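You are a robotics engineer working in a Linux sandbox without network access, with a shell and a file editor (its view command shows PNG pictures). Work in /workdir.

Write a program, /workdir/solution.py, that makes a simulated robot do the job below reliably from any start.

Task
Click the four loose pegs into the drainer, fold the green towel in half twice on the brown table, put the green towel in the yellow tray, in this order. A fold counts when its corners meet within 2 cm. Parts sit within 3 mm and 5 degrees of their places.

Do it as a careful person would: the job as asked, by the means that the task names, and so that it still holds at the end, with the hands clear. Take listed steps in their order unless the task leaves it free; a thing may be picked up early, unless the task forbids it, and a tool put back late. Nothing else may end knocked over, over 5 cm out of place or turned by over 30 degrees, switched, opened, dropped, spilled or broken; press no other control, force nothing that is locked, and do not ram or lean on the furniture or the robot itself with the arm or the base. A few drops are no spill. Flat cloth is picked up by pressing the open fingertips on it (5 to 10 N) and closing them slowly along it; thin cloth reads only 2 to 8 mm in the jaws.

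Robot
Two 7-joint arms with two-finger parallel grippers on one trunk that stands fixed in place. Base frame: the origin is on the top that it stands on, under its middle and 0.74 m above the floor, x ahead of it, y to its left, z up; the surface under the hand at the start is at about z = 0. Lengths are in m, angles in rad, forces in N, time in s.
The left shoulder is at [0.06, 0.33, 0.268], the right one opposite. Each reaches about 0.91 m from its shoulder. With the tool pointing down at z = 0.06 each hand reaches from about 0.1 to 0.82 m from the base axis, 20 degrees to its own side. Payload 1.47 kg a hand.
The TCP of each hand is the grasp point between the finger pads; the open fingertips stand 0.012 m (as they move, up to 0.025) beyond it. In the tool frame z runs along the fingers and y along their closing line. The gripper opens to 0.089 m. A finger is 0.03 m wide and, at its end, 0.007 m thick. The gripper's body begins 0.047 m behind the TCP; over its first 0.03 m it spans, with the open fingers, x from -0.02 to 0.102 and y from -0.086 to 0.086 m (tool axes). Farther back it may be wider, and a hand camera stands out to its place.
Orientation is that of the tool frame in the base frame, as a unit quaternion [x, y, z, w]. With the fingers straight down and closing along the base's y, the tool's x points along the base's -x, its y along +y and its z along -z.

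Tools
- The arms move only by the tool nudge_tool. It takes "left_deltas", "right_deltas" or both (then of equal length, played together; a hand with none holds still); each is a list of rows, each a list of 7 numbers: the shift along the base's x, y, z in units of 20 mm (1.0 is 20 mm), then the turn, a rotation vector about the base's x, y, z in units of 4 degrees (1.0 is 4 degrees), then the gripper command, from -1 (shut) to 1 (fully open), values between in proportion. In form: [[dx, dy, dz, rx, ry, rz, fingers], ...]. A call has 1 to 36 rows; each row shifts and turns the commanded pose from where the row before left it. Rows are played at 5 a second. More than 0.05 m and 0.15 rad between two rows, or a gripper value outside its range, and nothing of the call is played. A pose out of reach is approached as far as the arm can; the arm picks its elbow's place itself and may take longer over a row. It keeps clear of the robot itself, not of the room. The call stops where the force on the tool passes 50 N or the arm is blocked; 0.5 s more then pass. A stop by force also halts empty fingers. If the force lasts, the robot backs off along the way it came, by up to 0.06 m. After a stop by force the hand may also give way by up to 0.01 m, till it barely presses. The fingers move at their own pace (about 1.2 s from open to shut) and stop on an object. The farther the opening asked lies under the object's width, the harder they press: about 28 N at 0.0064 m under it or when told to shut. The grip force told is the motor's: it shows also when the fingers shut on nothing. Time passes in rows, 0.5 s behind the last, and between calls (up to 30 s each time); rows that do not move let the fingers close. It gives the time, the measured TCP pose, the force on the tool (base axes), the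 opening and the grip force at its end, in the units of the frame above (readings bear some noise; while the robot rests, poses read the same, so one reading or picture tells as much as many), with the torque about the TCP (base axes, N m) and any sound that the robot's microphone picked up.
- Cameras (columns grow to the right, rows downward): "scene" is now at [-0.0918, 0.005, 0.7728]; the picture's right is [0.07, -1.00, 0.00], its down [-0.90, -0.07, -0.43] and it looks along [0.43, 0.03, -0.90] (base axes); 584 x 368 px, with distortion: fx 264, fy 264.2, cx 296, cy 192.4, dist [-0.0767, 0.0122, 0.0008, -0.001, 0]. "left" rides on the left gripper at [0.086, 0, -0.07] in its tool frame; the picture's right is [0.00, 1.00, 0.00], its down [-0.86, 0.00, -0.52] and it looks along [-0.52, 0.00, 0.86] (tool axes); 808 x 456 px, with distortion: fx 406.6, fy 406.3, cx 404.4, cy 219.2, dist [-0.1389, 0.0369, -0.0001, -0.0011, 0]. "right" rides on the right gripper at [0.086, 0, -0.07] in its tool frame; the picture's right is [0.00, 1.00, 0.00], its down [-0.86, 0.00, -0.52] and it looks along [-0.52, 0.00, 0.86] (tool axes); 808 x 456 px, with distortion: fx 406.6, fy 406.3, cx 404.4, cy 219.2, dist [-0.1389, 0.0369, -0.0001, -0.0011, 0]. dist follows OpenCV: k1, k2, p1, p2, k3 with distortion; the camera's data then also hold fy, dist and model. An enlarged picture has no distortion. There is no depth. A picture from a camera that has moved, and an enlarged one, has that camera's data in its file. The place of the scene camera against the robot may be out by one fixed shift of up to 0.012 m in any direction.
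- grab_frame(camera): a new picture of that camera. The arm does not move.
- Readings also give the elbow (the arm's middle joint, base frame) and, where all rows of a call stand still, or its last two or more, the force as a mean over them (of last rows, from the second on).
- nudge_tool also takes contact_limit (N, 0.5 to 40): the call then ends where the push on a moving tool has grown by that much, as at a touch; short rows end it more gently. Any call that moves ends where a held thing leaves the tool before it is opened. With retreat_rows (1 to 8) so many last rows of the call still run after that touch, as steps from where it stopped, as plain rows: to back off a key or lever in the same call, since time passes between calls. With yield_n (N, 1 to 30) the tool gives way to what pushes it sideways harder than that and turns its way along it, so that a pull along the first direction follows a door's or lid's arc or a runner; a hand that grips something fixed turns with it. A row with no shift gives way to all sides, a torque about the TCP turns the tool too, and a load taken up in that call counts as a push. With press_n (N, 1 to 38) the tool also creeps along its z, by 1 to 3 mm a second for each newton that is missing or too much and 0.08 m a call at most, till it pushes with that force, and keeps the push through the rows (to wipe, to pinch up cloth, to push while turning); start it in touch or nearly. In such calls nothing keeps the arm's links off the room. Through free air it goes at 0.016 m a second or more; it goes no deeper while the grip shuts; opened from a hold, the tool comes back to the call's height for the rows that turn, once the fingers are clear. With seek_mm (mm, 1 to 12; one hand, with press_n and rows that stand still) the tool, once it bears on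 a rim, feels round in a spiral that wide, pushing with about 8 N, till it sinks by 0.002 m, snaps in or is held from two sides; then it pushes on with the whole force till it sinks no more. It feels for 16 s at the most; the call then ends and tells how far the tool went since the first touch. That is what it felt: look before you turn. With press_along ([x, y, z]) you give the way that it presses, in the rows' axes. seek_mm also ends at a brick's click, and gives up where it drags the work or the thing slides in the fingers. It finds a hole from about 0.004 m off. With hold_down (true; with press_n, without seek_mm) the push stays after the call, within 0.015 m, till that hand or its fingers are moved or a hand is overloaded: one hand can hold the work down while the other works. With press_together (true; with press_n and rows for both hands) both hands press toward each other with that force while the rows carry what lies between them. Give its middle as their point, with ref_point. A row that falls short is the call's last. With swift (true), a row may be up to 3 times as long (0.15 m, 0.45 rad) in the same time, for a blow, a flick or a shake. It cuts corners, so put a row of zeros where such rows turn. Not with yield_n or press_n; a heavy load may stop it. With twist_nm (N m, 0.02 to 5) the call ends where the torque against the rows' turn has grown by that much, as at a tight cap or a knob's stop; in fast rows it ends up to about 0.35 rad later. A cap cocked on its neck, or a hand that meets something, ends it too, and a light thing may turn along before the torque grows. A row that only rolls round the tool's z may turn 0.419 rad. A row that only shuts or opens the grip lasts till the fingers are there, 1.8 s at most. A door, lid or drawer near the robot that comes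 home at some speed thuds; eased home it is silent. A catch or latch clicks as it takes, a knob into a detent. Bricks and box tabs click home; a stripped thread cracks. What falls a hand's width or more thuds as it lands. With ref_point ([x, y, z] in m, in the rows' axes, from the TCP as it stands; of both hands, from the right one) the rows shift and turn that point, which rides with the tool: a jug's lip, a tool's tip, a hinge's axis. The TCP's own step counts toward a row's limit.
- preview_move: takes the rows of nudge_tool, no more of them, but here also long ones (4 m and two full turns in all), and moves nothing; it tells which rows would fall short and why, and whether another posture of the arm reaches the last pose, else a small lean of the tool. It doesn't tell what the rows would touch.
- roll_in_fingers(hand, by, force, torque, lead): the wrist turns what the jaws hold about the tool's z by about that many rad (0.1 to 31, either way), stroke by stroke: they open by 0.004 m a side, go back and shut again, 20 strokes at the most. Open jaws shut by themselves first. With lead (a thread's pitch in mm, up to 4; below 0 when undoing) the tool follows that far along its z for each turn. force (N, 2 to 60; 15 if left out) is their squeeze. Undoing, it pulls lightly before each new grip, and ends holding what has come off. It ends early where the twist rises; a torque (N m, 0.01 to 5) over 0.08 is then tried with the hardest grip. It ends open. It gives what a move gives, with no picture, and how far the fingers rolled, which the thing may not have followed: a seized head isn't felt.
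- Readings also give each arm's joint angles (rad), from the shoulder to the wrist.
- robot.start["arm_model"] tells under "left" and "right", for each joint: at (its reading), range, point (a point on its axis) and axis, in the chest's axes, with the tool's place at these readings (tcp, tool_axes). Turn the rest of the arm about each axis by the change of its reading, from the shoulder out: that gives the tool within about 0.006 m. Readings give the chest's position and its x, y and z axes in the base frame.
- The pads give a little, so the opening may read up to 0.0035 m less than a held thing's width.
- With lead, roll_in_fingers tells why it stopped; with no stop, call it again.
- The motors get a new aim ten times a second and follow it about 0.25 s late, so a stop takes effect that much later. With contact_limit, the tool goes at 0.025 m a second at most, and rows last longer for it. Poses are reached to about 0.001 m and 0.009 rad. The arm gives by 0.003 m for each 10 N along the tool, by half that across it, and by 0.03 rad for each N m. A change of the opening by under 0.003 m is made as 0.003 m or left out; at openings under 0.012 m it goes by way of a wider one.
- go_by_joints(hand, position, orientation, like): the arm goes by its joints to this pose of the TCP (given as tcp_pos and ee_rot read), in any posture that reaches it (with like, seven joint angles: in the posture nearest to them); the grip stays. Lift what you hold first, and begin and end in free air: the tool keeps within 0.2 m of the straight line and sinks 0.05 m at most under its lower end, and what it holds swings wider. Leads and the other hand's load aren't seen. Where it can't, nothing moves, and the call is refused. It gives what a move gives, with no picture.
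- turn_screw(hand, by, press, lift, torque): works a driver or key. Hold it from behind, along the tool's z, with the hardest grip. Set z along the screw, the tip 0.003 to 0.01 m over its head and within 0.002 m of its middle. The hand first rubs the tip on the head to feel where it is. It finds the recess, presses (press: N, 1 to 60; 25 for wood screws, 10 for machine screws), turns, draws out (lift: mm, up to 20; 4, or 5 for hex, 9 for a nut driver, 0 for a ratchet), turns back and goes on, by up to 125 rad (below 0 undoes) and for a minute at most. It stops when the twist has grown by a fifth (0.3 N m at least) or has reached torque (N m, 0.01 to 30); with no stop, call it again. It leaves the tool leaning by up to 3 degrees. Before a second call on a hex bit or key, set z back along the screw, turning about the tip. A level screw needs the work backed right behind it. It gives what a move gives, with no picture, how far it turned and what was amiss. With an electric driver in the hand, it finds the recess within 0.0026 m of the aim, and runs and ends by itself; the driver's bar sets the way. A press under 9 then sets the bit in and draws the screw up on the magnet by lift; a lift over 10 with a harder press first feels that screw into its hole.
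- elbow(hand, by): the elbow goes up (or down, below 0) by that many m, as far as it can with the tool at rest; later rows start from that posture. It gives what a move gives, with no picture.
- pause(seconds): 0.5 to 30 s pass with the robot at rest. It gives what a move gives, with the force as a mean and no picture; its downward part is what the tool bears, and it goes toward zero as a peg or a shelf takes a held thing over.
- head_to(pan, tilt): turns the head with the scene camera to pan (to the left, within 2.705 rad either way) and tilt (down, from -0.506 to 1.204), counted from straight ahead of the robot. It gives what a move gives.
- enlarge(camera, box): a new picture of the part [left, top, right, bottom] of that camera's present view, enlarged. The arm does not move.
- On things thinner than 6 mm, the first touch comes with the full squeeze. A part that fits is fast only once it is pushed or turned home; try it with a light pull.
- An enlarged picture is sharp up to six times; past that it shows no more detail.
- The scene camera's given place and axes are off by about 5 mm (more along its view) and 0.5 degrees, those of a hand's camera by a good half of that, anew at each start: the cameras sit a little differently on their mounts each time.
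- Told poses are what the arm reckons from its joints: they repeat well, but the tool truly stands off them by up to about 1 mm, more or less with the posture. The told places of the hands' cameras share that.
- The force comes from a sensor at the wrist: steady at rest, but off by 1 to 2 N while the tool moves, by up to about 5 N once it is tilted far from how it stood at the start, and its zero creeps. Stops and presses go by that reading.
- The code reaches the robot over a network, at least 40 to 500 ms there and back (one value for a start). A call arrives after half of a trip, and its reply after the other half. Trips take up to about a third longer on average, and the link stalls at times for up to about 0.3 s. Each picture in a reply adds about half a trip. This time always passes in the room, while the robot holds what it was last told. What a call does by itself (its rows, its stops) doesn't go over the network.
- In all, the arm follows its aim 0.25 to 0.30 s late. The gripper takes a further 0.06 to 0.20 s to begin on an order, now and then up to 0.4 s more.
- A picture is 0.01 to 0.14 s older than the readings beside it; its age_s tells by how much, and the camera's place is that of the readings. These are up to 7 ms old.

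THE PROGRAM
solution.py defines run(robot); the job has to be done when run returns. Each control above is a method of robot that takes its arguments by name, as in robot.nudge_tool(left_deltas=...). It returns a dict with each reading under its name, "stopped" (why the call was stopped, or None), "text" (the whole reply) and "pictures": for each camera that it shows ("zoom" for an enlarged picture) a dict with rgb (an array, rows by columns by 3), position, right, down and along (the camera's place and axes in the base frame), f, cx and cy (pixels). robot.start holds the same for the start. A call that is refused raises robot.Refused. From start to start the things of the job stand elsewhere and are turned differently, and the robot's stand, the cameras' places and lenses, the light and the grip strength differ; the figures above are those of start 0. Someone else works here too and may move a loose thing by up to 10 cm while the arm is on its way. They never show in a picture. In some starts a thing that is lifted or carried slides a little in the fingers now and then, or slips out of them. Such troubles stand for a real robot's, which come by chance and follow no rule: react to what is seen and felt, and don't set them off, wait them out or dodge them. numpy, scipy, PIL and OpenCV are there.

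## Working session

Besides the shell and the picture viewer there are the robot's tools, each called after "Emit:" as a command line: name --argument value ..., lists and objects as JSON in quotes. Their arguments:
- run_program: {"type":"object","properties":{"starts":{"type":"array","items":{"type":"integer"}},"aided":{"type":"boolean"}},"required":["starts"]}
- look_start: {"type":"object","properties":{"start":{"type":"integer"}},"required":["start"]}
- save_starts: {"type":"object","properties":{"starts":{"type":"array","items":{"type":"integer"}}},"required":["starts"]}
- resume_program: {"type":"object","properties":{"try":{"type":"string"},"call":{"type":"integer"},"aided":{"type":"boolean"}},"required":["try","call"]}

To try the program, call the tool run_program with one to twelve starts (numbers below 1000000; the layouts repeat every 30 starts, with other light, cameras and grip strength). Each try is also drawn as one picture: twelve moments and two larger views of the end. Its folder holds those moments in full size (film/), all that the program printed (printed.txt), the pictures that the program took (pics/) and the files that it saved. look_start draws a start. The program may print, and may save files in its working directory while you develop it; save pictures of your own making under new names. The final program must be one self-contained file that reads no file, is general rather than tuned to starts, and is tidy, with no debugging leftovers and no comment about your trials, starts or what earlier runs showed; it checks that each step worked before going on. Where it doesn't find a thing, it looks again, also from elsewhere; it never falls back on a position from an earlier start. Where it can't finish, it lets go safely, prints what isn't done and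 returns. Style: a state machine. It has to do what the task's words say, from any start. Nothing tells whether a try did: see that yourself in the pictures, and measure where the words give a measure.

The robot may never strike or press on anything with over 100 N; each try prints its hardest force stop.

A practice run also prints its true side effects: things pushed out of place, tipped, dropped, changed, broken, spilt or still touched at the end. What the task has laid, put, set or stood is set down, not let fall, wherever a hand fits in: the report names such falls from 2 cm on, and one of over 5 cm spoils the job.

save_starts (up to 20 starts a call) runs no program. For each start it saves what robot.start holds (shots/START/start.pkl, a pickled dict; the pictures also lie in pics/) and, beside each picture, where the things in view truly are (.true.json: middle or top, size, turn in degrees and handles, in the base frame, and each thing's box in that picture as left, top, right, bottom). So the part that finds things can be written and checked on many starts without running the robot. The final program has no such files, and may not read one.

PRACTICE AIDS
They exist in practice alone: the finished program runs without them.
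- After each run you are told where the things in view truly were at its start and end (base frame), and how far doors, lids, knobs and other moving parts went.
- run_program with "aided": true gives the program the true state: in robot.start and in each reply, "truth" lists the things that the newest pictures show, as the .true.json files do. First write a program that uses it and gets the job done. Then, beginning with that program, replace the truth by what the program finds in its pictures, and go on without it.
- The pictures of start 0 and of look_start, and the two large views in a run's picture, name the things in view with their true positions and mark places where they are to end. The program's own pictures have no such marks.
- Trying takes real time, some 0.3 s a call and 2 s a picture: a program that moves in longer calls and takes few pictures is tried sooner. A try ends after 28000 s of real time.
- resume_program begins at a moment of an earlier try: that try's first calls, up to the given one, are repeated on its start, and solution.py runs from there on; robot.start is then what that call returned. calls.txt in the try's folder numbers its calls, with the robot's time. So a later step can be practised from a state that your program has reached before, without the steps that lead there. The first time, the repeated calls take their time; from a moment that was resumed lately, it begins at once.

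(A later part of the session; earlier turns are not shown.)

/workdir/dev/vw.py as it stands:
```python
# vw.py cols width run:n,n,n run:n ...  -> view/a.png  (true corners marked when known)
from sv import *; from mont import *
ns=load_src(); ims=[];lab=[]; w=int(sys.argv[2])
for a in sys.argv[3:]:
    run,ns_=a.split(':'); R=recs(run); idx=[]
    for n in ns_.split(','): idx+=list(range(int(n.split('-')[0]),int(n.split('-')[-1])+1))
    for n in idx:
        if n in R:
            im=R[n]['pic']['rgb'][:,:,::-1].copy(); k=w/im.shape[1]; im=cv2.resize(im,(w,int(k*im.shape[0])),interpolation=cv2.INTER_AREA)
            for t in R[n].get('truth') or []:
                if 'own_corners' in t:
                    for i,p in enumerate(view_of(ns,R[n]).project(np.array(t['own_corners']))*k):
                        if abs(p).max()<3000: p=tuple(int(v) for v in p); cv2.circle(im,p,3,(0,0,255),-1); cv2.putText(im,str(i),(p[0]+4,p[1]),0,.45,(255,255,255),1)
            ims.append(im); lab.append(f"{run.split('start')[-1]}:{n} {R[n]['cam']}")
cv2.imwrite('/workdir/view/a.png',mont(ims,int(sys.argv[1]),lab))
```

```bash
cd /workdir/dev; python vw.py 5 390 028_start26:10-13,15 028_start6:30-31,37-39 028_start1:29-30,33,34 028_start14:29-30 028_start17:29-30,42-43 028_start5:26-34; grep -B3 -A3 -E "blocked" ../runs/028_start1/log.txt | cut -c1-400; sed -n 116,121p ../runs/028_start9/calls.txt; grep -E "^c1(1[5-9]|20) " ../runs/028_start9/log.txt ../runs/028_start25/log.txt| cut -c1-300
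```

```text
c156 t257 v32 stretch 0.365 (0.002 0.002)
c159 t265 v33   TRUTH [[0.464,-0.035,0.009],[0.271,-0.038,0.086],[0.248,0.317,0.061],[0.435,0.33,0.001]] open 0.71 top 0.096 tcp ([0.27,0.3173,0.1107] [0.2708,-0.0375,0.1105])
c159 t265 v33 ears (([0.4845,-0.013] -2.867 8) ([0.477,0.044] -2.906 8) ([0.429,0.3155] -2.317 1.045))
c161 t270 v33 stopped stopped in row 2 (left hand): the arm was blocked (upper arm on something outside); the commanded pose is now the measured one
c161 t270 v33 SETBACK stopped in row 2 (left hand): the arm was blocked (upper arm on something outside); the commanded pose is now the measured one
c162 t270 v34   TRUTH [[0.469,-0.039,0.008],[0.271,-0.038,0.086],[0.254,0.302,0.015],[0.427,0.324,0.001]] open 0.7 top 0.096 tcp ([0.2819,0.3175,0.1336] [0.2707,-0.0375,0.1105])
116 149.4 s enlarge
117 154.8 s nudge_tool
118 154.9 s grab_frame
119 156.2 s nudge_tool
120 157.1 s nudge_tool
121 157.2 s grab_frame
../runs/028_start9/log.txt:c116 t149 v26   TRUTH [[0.287,-0.016,0.001],[0.203,0.04,0.001],[0.068,0.027,0.001],[0.153,0.049,0.001]] open 0.19 top 0.056 tcp ([0.3595,0.5103,0.2603] [0.3603,-0.2505,0.2596])
../runs/028_start9/log.txt:c118 t155 v27 corner left ([0.0655,-0.0205] 0.5815 8) true#2 48mm z0.001
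../runs/028_start9/log.txt:c120 t157 v27 SETBACK the left hand fell short of its aim
../runs/028_start25/log.txt:c116 t141 v26   TRUTH [[0.377,-0.173,0.001],[0.276,-0.16,0.001],[0.162,-0.212,0.001],[0.24,-0.176,0.03]] open 0.17 top 0.052 tcp ([0.3606,0.3792,0.2598] [0.3599,-0.3802,0.2599])
../runs/028_start25/log.txt:c118 t147 v26 SETBACK the left hand fell short of its aim
../runs/028_start25/log.txt:c119 t147 v27   TRUTH [[0.377,-0.173,0.001],[0.276,-0.16,0.001],[0.162,-0.212,0.001],[0.24,-0.176,0.03]] open 0.17 top 0.052 tcp ([0.1762,-0.197,0.1898] [0.3601,-0.381,0.2598])
../runs/028_start25/log.txt:c119 t147 v27 state put_down 215
../runs/028_start25/log.txt:c120 t149 v27 state take_corner 216
```

View /workdir/view/a.png

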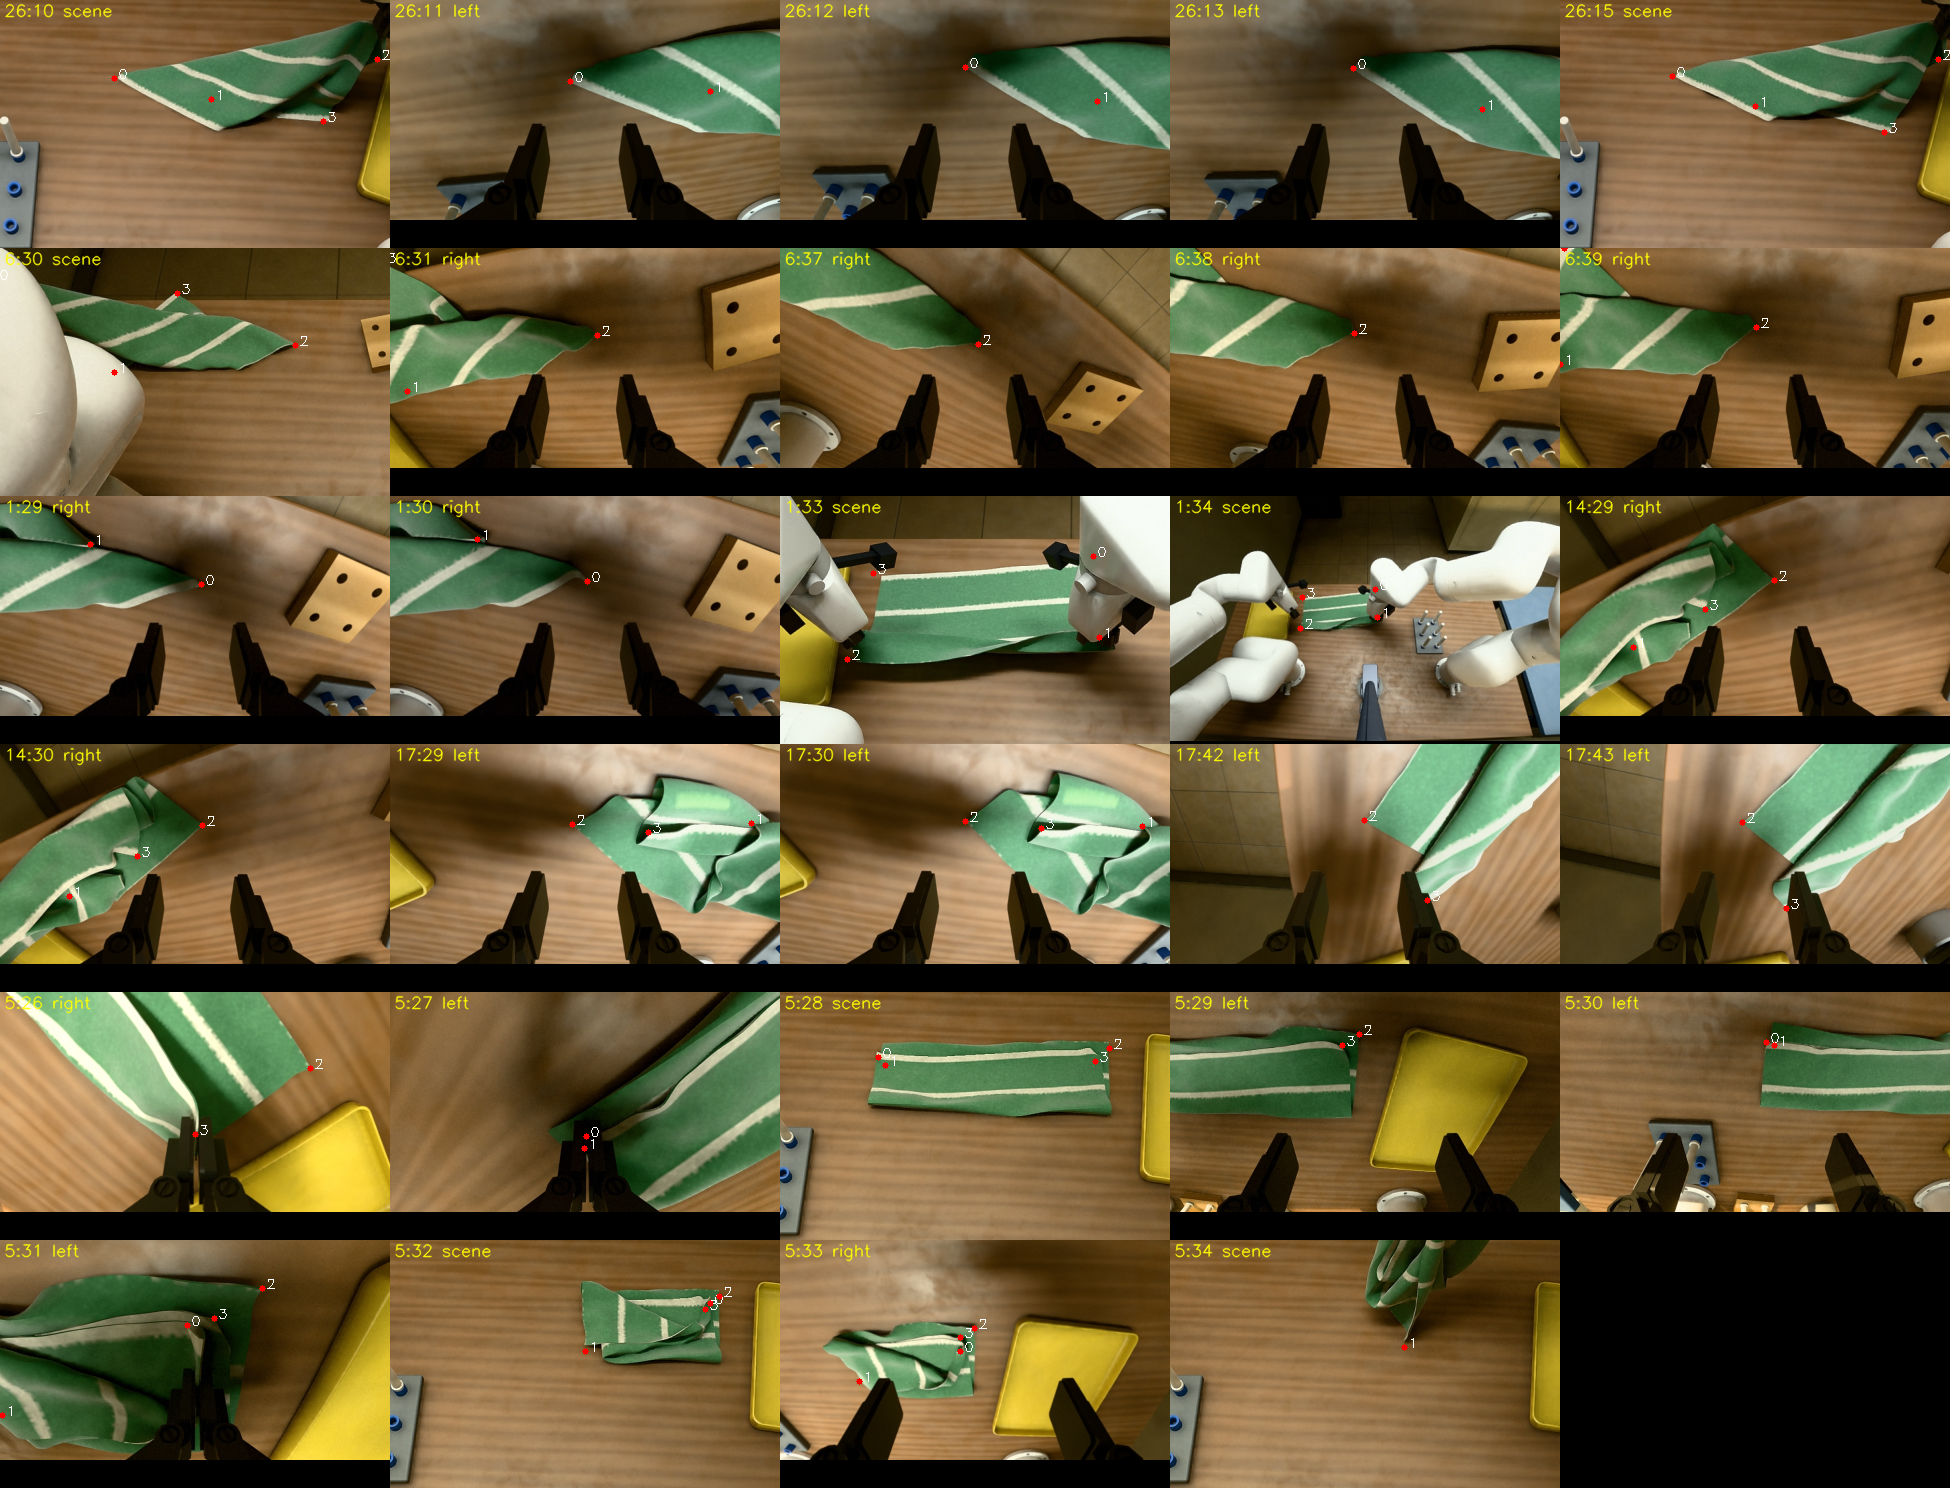

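```bash
cd /workdir; sed -n '/state take_edge/,$p' runs/028_start5/log.txt | sed 's/\b0\.\([0-9]\)/.\1/g' | cut -c1-260; sed -n '/state take_edge/,/SETBACK/p' runs/028_start29/log.txt | sed 's/\b0\.\([0-9]\)/.\1/g' | cut -c1-260; cd dev; python vw.py 3 640 028_start5:22,25-29 028_start29:15,19,20
```

```text
c94 t203 v21 state take_edge 552
c95 t206 v21 posture left (.89 -.918 -.764 2.445 -.59 1.471 .431)
c97 t208 v22   TRUTH [[.441,.188,.001],[.267,.183,.013],[.28,-.186,.012],[.461,-.183,.001]] open .81 top .014 tcp ([.3601,.3806,.2602] [.3594,-.3797,.2601])
c97 t208 v22 flat ([.3505,.0044] 1.623 [.384,.2292]) .08548 (([.474,-.18] 2.447 1.409) ([.2295,.189] -.7668 2.305) ([.4515,.1905] -2.338 1.254) ([.252,-.1905] .8976 1.856))
c99 t211 v23 corner left ([.4395,.1875] -2.339 1.288) true#0 2mm z0.001
c102 t218 v23 pinched left (.0247 .0017 14.1) [.4225,.1679,.0259] w .0017
c104 t221 v24 corner right ([.461,-.181] 2.419 .7515) true#3 2mm z0.001
c107 t228 v24 pinched right (.0246 .0024 4.8) [.4434,-.1629,.026] w .0024
c107 t228 v24 state fold_once 612
c112 t238 v26   TRUTH [[.354,.158,.088],[.442,.154,.001],[.456,-.215,.014],[.354,-.159,.087]] open .61 top .099 tcp ([.3494,.1626,.1096] [.3497,-.1638,.1101])
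c112 t238 v26 tips ([.473,.16] -2.441 3.055) ([.461,-.216] 2.276 .6981) .3274
c115 t245 v27   TRUTH [[.455,.135,.01],[.442,.151,.001],[.47,-.22,.012],[.444,-.191,.009]] open .49 top .024 tcp ([.4543,.1358,.0334] [.443,-.191,.0327])
c116 t248 v27 state fold_twice 679
c118 t252 v28   TRUTH [[.449,.161,.014],[.442,.15,.001],[.469,-.22,.013],[.45,-.196,.002]] open .49 top .018 tcp ([.3609,.3803,.2598] [.3608,-.3797,.2597])
c118 t252 v28 strip ([.4193,-.0242] 1.589 [.398,.1474]) .05192
c120 t258 v29 end [.405,-.2149] .09917 width .1592
c122 t262 v30 end [.4032,.1636] .08948 width .1387
c125 t270 v30 pinched left (.0252 .0027 10.9) [.4022,.1311,.0264] w .0027
c127 t278 v31   TRUTH [[.452,-.182,.013],[.37,.001,.002],[.469,-.22,.013],[.45,-.197,.002]] open .29 top .038 tcp ([.4067,-.1838,.0337] [.3607,-.3797,.2598])
c128 t281 v31 state carry 752
c130 t286 v32   TRUTH [[.442,-.199,.031],[.37,.002,.002],[.469,-.22,.013],[.45,-.197,.002]] open .29 top .038 tcp ([.3592,.3793,.2592] [.3607,-.3796,.2598])
c130 t286 v32 folded ([.4242,-.1014] 1.51 [.2331,.1591]) .03107
c132 t290 v33 stack ([.4625,-.2196] 2.295 2.65)
c135 t299 v33 pinched right (.0268 .0044 10.8) [.4396,-.1907,.0276] w .0044
c138 t305 v34   TRUTH [[.424,-.089,.272],[.375,-.06,.005],[.424,-.09,.27],[.428,-.087,.25]] open .1 top .272 tcp ([.3596,.3793,.2594] [.4231,-.0903,.2798])
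c141 t317 v35   TRUTH [[.247,-.36,.037],[.487,-.327,.025],[.246,-.359,.037],[.249,-.363,.015]] open .21 top .062 tcp ([.3596,.3794,.2594] [.2483,-.3613,.046])
c144 t323 v36   TRUTH [[.238,-.348,.039],[.488,-.328,.023],[.23,-.379,.03],[.243,-.366,.021]] open .23 top .059 tcp ([.3596,.3793,.2594] [.3602,-.381,.2598])
c144 t323 v36 state tidy_up 842
c149 t332 v37 rim [.3205,-.4556] 6.114 .0031 [.3,1.,.7]
c150 t335 v37 slid [.3,.4,-.1]
c154 t341 v38 tray now [.001,.001] 2.972
c60 t116 v14 state take_edge 305
c62 t119 v15   TRUTH [[.291,-.283,.009],[.422,-.3,.001],[.47,.066,.001],[.282,.076,.019]] open .77 top .019 tcp ([.3604,.2904,.2607] [.3601,-.47,.2599])
c62 t119 v15 flat ([.3409,-.0984] 1.48 [.3812,.2288]) .07981 (([.4695,.0795] -2.421 .7503) ([.2475,.099] -.8688 2.55) ([.2385,-.2805] .9084 1.383) ([.423,-.285] 2.277 1.671))
c64 t123 v16 corner left ([.4685,.0635] -2.453 .5889) true#2 3mm z0.001
c67 t129 v16 pinched left (.0247 .0011 3.2) [.4505,.0469,.0259] w .0011
c71 t133 v17 corner left ([.4665,.0585] -2.463 1.776) true#2 2mm z0.002
c74 t140 v17 pinched left (.0245 .0019 6.3) [.4478,.0409,.0259] w .0019
c76 t143 v18 corner right ([.418,-.299] 2.189 1.882) true#1 4mm z0.001
c79 t149 v18 pinched right (.025 .0023 7.3) [.4056,-.2775,.0264] w .0023
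c79 t149 v18 state fold_once 376
c83 t160 v19 SETBACK a corner of the towel's lower half does not lie free
```

View /workdir/view/a.png

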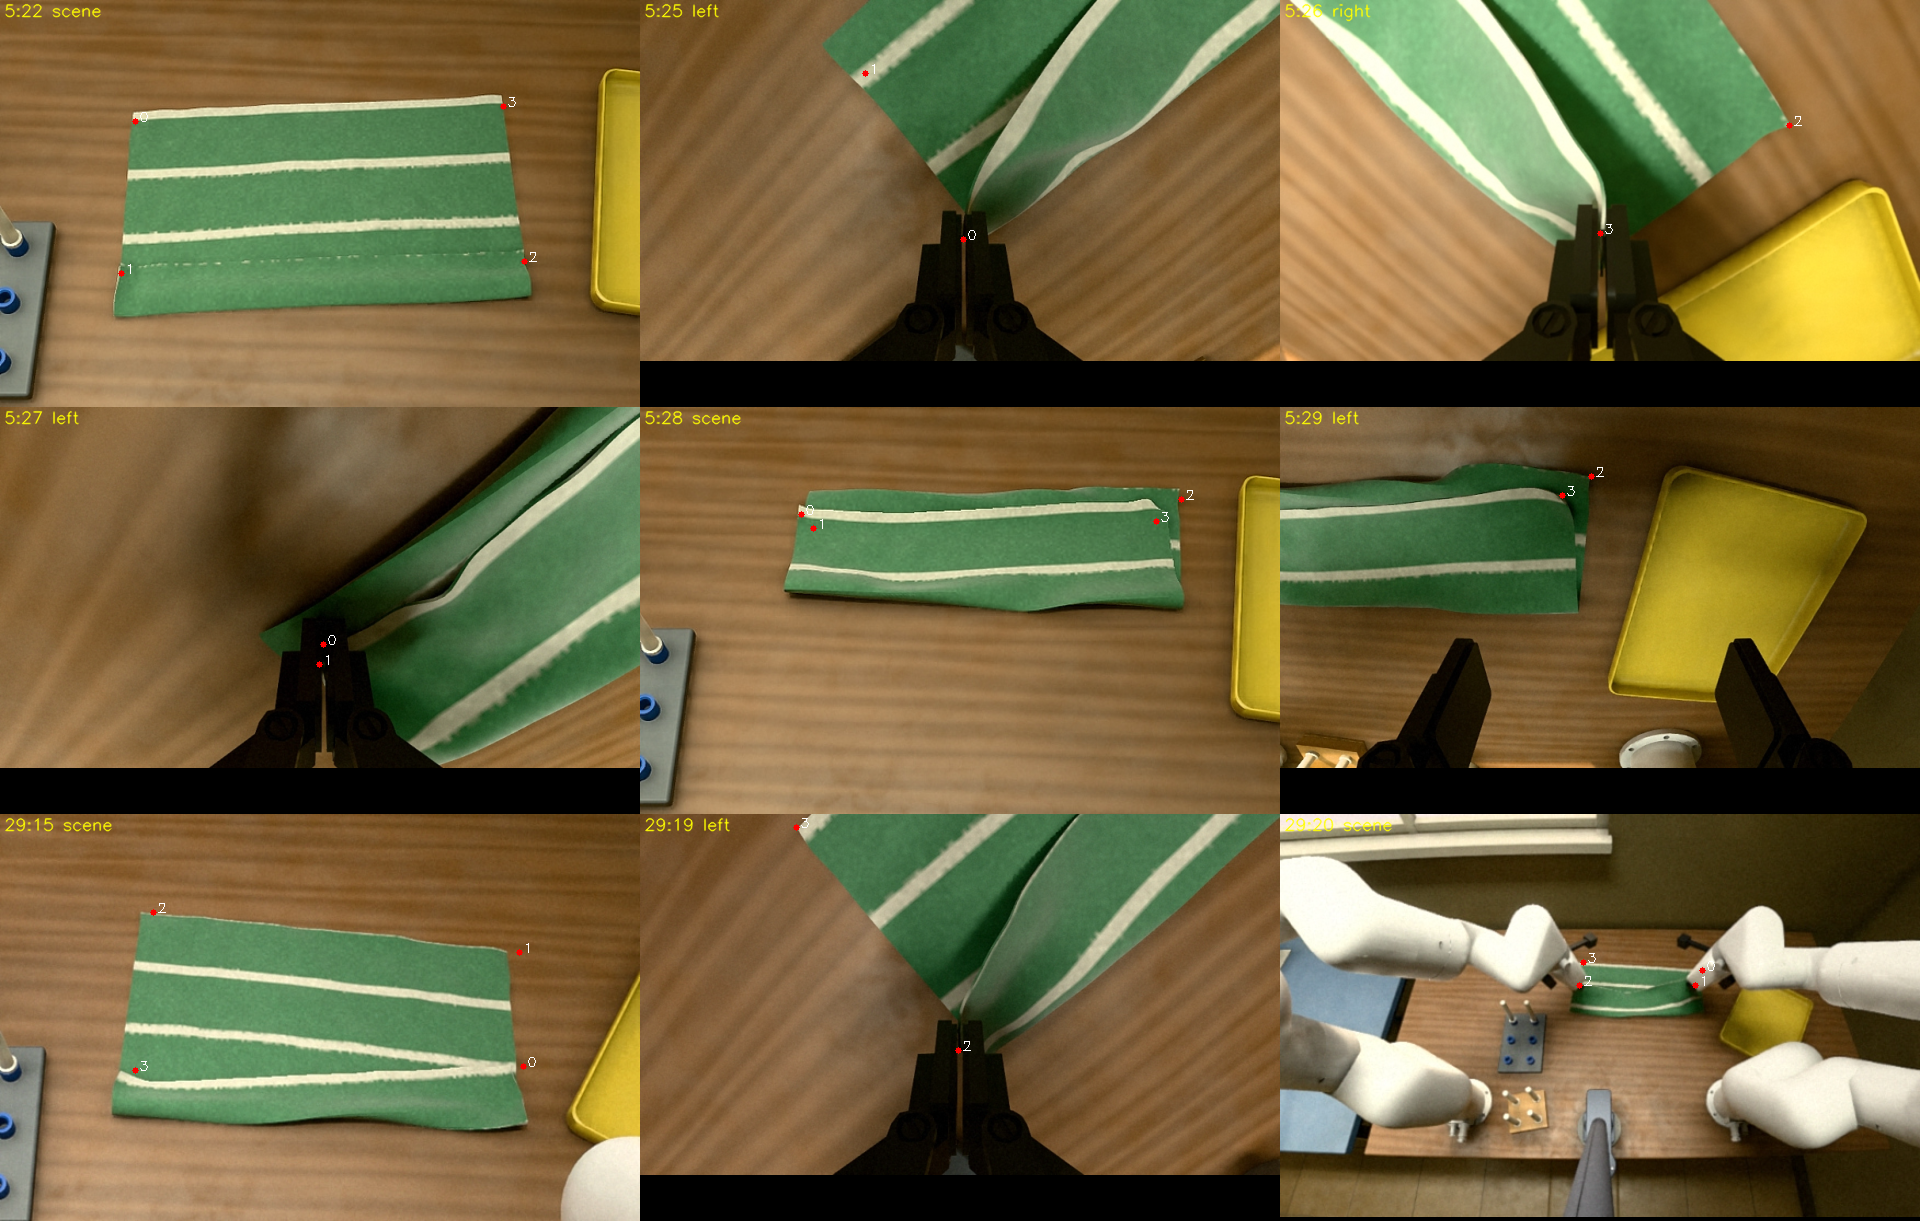

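View /workdir/runs/028_start1/film.png

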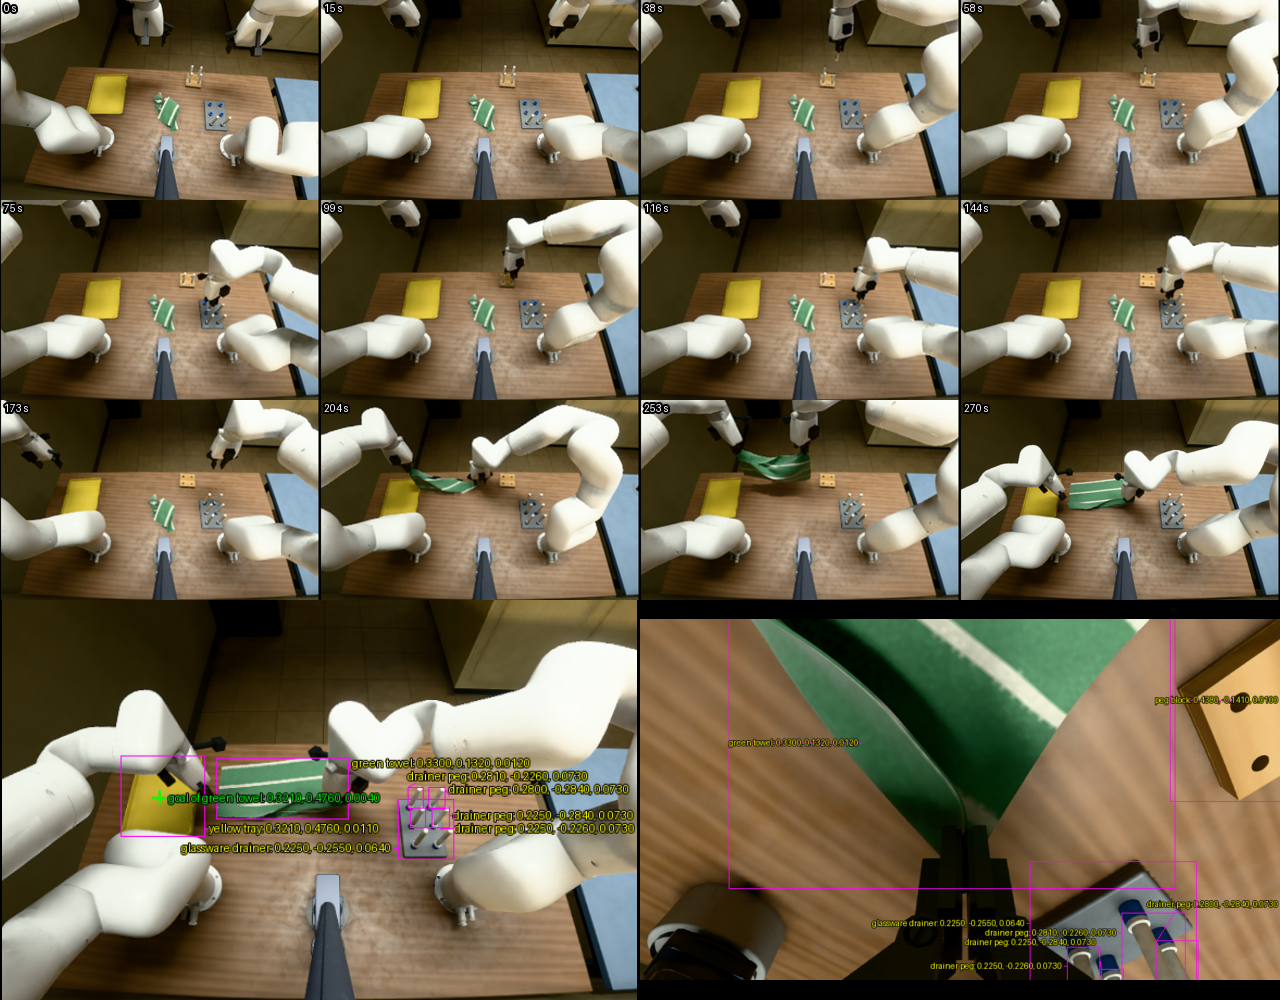

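```bash
cd /workdir; grep -h posture runs/02[68]_start*/log.txt | cut -c1-100; python - <<'E'
import pickle
s=pickle.load(open('shots/1/start.pkl','rb'))
for h in('left','right'): print([j['range'] for j in s['arm_model'][h]['joints']] if 'joints' in s['arm_model'][h] else s['arm_model'][h])
E
```

```text
c115 t143 v25 posture left (-0.047 0.003 -0.843 1.95 -0.002 1.187 -0.892)
c154 t230 v31 posture left (0.096 0.005 -0.988 1.946 0.009 1.187 -0.897)
c158 t233 v33 posture left (0.096 0.003 -0.986 1.946 0 1.194 -0.892)
c182 t285 v37 posture left (0.387 0.005 -1.278 1.946 0 1.194 -0.887)
c187 t292 v39 posture left (0.41 0.007 -1.307 1.946 0.017 1.19 -0.902)
c226 t372 v44 posture left (0.241 0.007 -1.134 1.944 0.005 1.194 -0.895)
c60 t121 v13 posture right (0.209 -0.595 -0.506 2.414 -0.291 1.276 -0.131)
c36 t70 v9 posture right (0.225 -0.606 -0.518 2.421 -0.3 1.274 -0.126)
c102 t227 v21 posture right (-0.003 -0.398 -0.569 2.276 -0.223 1.213 -0.456)
c115 t170 v25 posture left (0.003 -0.274 -0.684 2.164 -0.187 1.206 -0.593)
c181 t311 v38 posture left (-0.202 -0.258 -0.501 2.182 -0.131 1.182 -0.641)
c81 t169 v18 posture right (0.543 -0.646 -0.986 2.229 -0.538 1.344 -0.206)
c115 t179 v25 posture left (-0.321 -0.051 -0.531 1.998 -0.024 1.19 -0.846)
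c168 t316 v35 posture left (-0.232 -0.056 -0.616 1.998 -0.035 1.192 -0.834)
c198 t379 v41 posture left (-0.14 -0.063 -0.709 2 -0.04 1.189 -0.833)
c204 t393 v41 posture left (-0.346 -0.058 -0.506 2.007 -0.028 1.183 -0.841)
c136 t270 v29 posture right (0.312 -0.613 -0.606 2.391 -0.349 1.299 -0.098)
c95 t206 v21 posture left (0.89 -0.918 -0.764 2.445 -0.59 1.471 0.431)
c115 t156 v25 posture left (0.243 -0.187 -1.007 2.053 -0.175 1.201 -0.695)
{'at': [0.83427, -0.25779, -0.15917, 1.96646, -0.04189, 1.42942, -2.45707], 'range': [[-3.05433, 3.05433], [-2.02458, 2.05949], [-3.05433, 3.05433], [-0.05236, 3.15905], [-3.05433, 3.05433], [-1.65806, 3.10669], [-3.05433, 3.05433]], 'point': [[0.06, 0.33, 0.0], [0.06, 0.33, 0.0], [0.0098, 0.3853, 0.2834], [0.0497, 0.3538, 0.2966], [0.3225, 0.1346, 0.3251], [0.3225, 0.1346, 0.3251], [0.3814, 0.0865, 0.2282]], 'axis': [[0.0, 0.0, -1.0], [0.7408, 0.6717, 0.0], [0.1713, -0.1889, -0.9669], [0.6285, 0.7768, -0.0404], [-0.7661, 0.6271, 0.1404], [0.6335, 0.7737, 0.001], [-0.001, -0.0005, 1.0]], 'slides': [False, False, False, False, False, False, False], 'tcp': [0.3815, 0.0865, 0.0784], 'tool_axes': [[-1.0, 0.0016, -0.001], [0.0016, 1.0, 0.0005], [0.001, 0.0005, -1.0]]}
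{'at': [1.26135, -0.80564, -0.70005, 2.1965, -0.48363, 1.61251, -2.4295], 'range': [[-3.05433, 3.05433], [-2.02458, 2.05949], [-3.05433, 3.05433], [-0.05236, 3.15905], [-3.05433, 3.05433], [-1.65806, 3.10669], [-3.05433, 3.05433]], 'point': [[0.06, -0.33, 0.0], [0.06, -0.33, 0.0], [-0.0044, -0.5313, 0.203], [0.0363, -0.5151, 0.2319], [0.3169, -0.3208, 0.3147], [0.3169, -0.3208, 0.3147], [0.3744, -0.2712, 0.2177]], 'axis': [[0.0, 0.0, 1.0], [-0.9525, 0.3045, 0.0], [-0.2197, -0.6871, 0.6926], [-0.5927, 0.6579, 0.4647], [0.7568, 0.6524, 0.0415], [-0.653, 0.7574, 0.0001], [-0.0002, 0.0, -1.0]], 'slides': [False, False, False, False, False, False, False], 'tcp': [0.3744, -0.2712, 0.0679], 'tool_axes': [[-1.0, 0.0007, 0.0002], [0.0007, 1.0, 0.0], [-0.0002, 0.0, -1.0]]}
```

```bash
cd /workdir; ls; ls src dev runs | head -120; wc -l src/*
```

```text
dev
pics
runs
shots
solution.py
src
start0
view
dev:
__pycache__
build.py
chk1.py
crop.py
fit_fingers.py
layouts.py
lg.sh
lib0.py
mock.py
mock2.py
mont.py
rec.py
res.py
show.py
sv.py
t1.py
t_cloth.py
t_corner.py
t_lay.py
t_pegs.py
t_plan.py
t_survey.py
vw.py
x_cloth.py
x_pin2.py
x_pinch.py
zc.py

runs:
003_start0
004_start0
005_start0
006_start0
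007_start0
008_start0
009_start0
010_start0
011_start0
012_start5
012_start8
013_start5
014_start0
014_start10
014_start15
014_start19
014_start2
014_start24
014_start27
014_start3
014_start4
014_start5
014_start6
014_start8
015_start0
015_start19
015_start5
016_start0
016_start5
017_start30
017_start35
017_start38
017_start45
017_start48
017_start57
018_start35
018_start45
018_start61
018_start62
018_start63
018_start64
018_start73
018_start77
018_start80
018_start82
018_start86
018_start89
019_start45
020_start13
020_start20
020_start22
020_start5
021_start13
021_start22
021_start5
022_start13
022_start20
022_start22
022_start26
022_start5
023_start13
023_start20
023_start22
023_start5
024_start13
024_start20
024_start26
024_start5
025_start10
025_start13
025_start20
025_start26
025_start7
026_start10
026_start13
026_start20
026_start22
026_start4
026_start7
027_start13
028_start1
028_start12
028_start14
028_start15
028_start17
028_start25
028_start26
028_start27
028_start29
028_start5
   59 src/00_head.py
  164 src/10_camera.py
  202 src/20_motion.py
  203 src/30_things.py
   93 src/40_towel.py
   57 src/50_job.py
  139 src/55_pegs.py
  131 src/58_room.py
  222 src/60_spread.py
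  134 src/65_fold.py
   31 src/90_run.py
 1435 total
```

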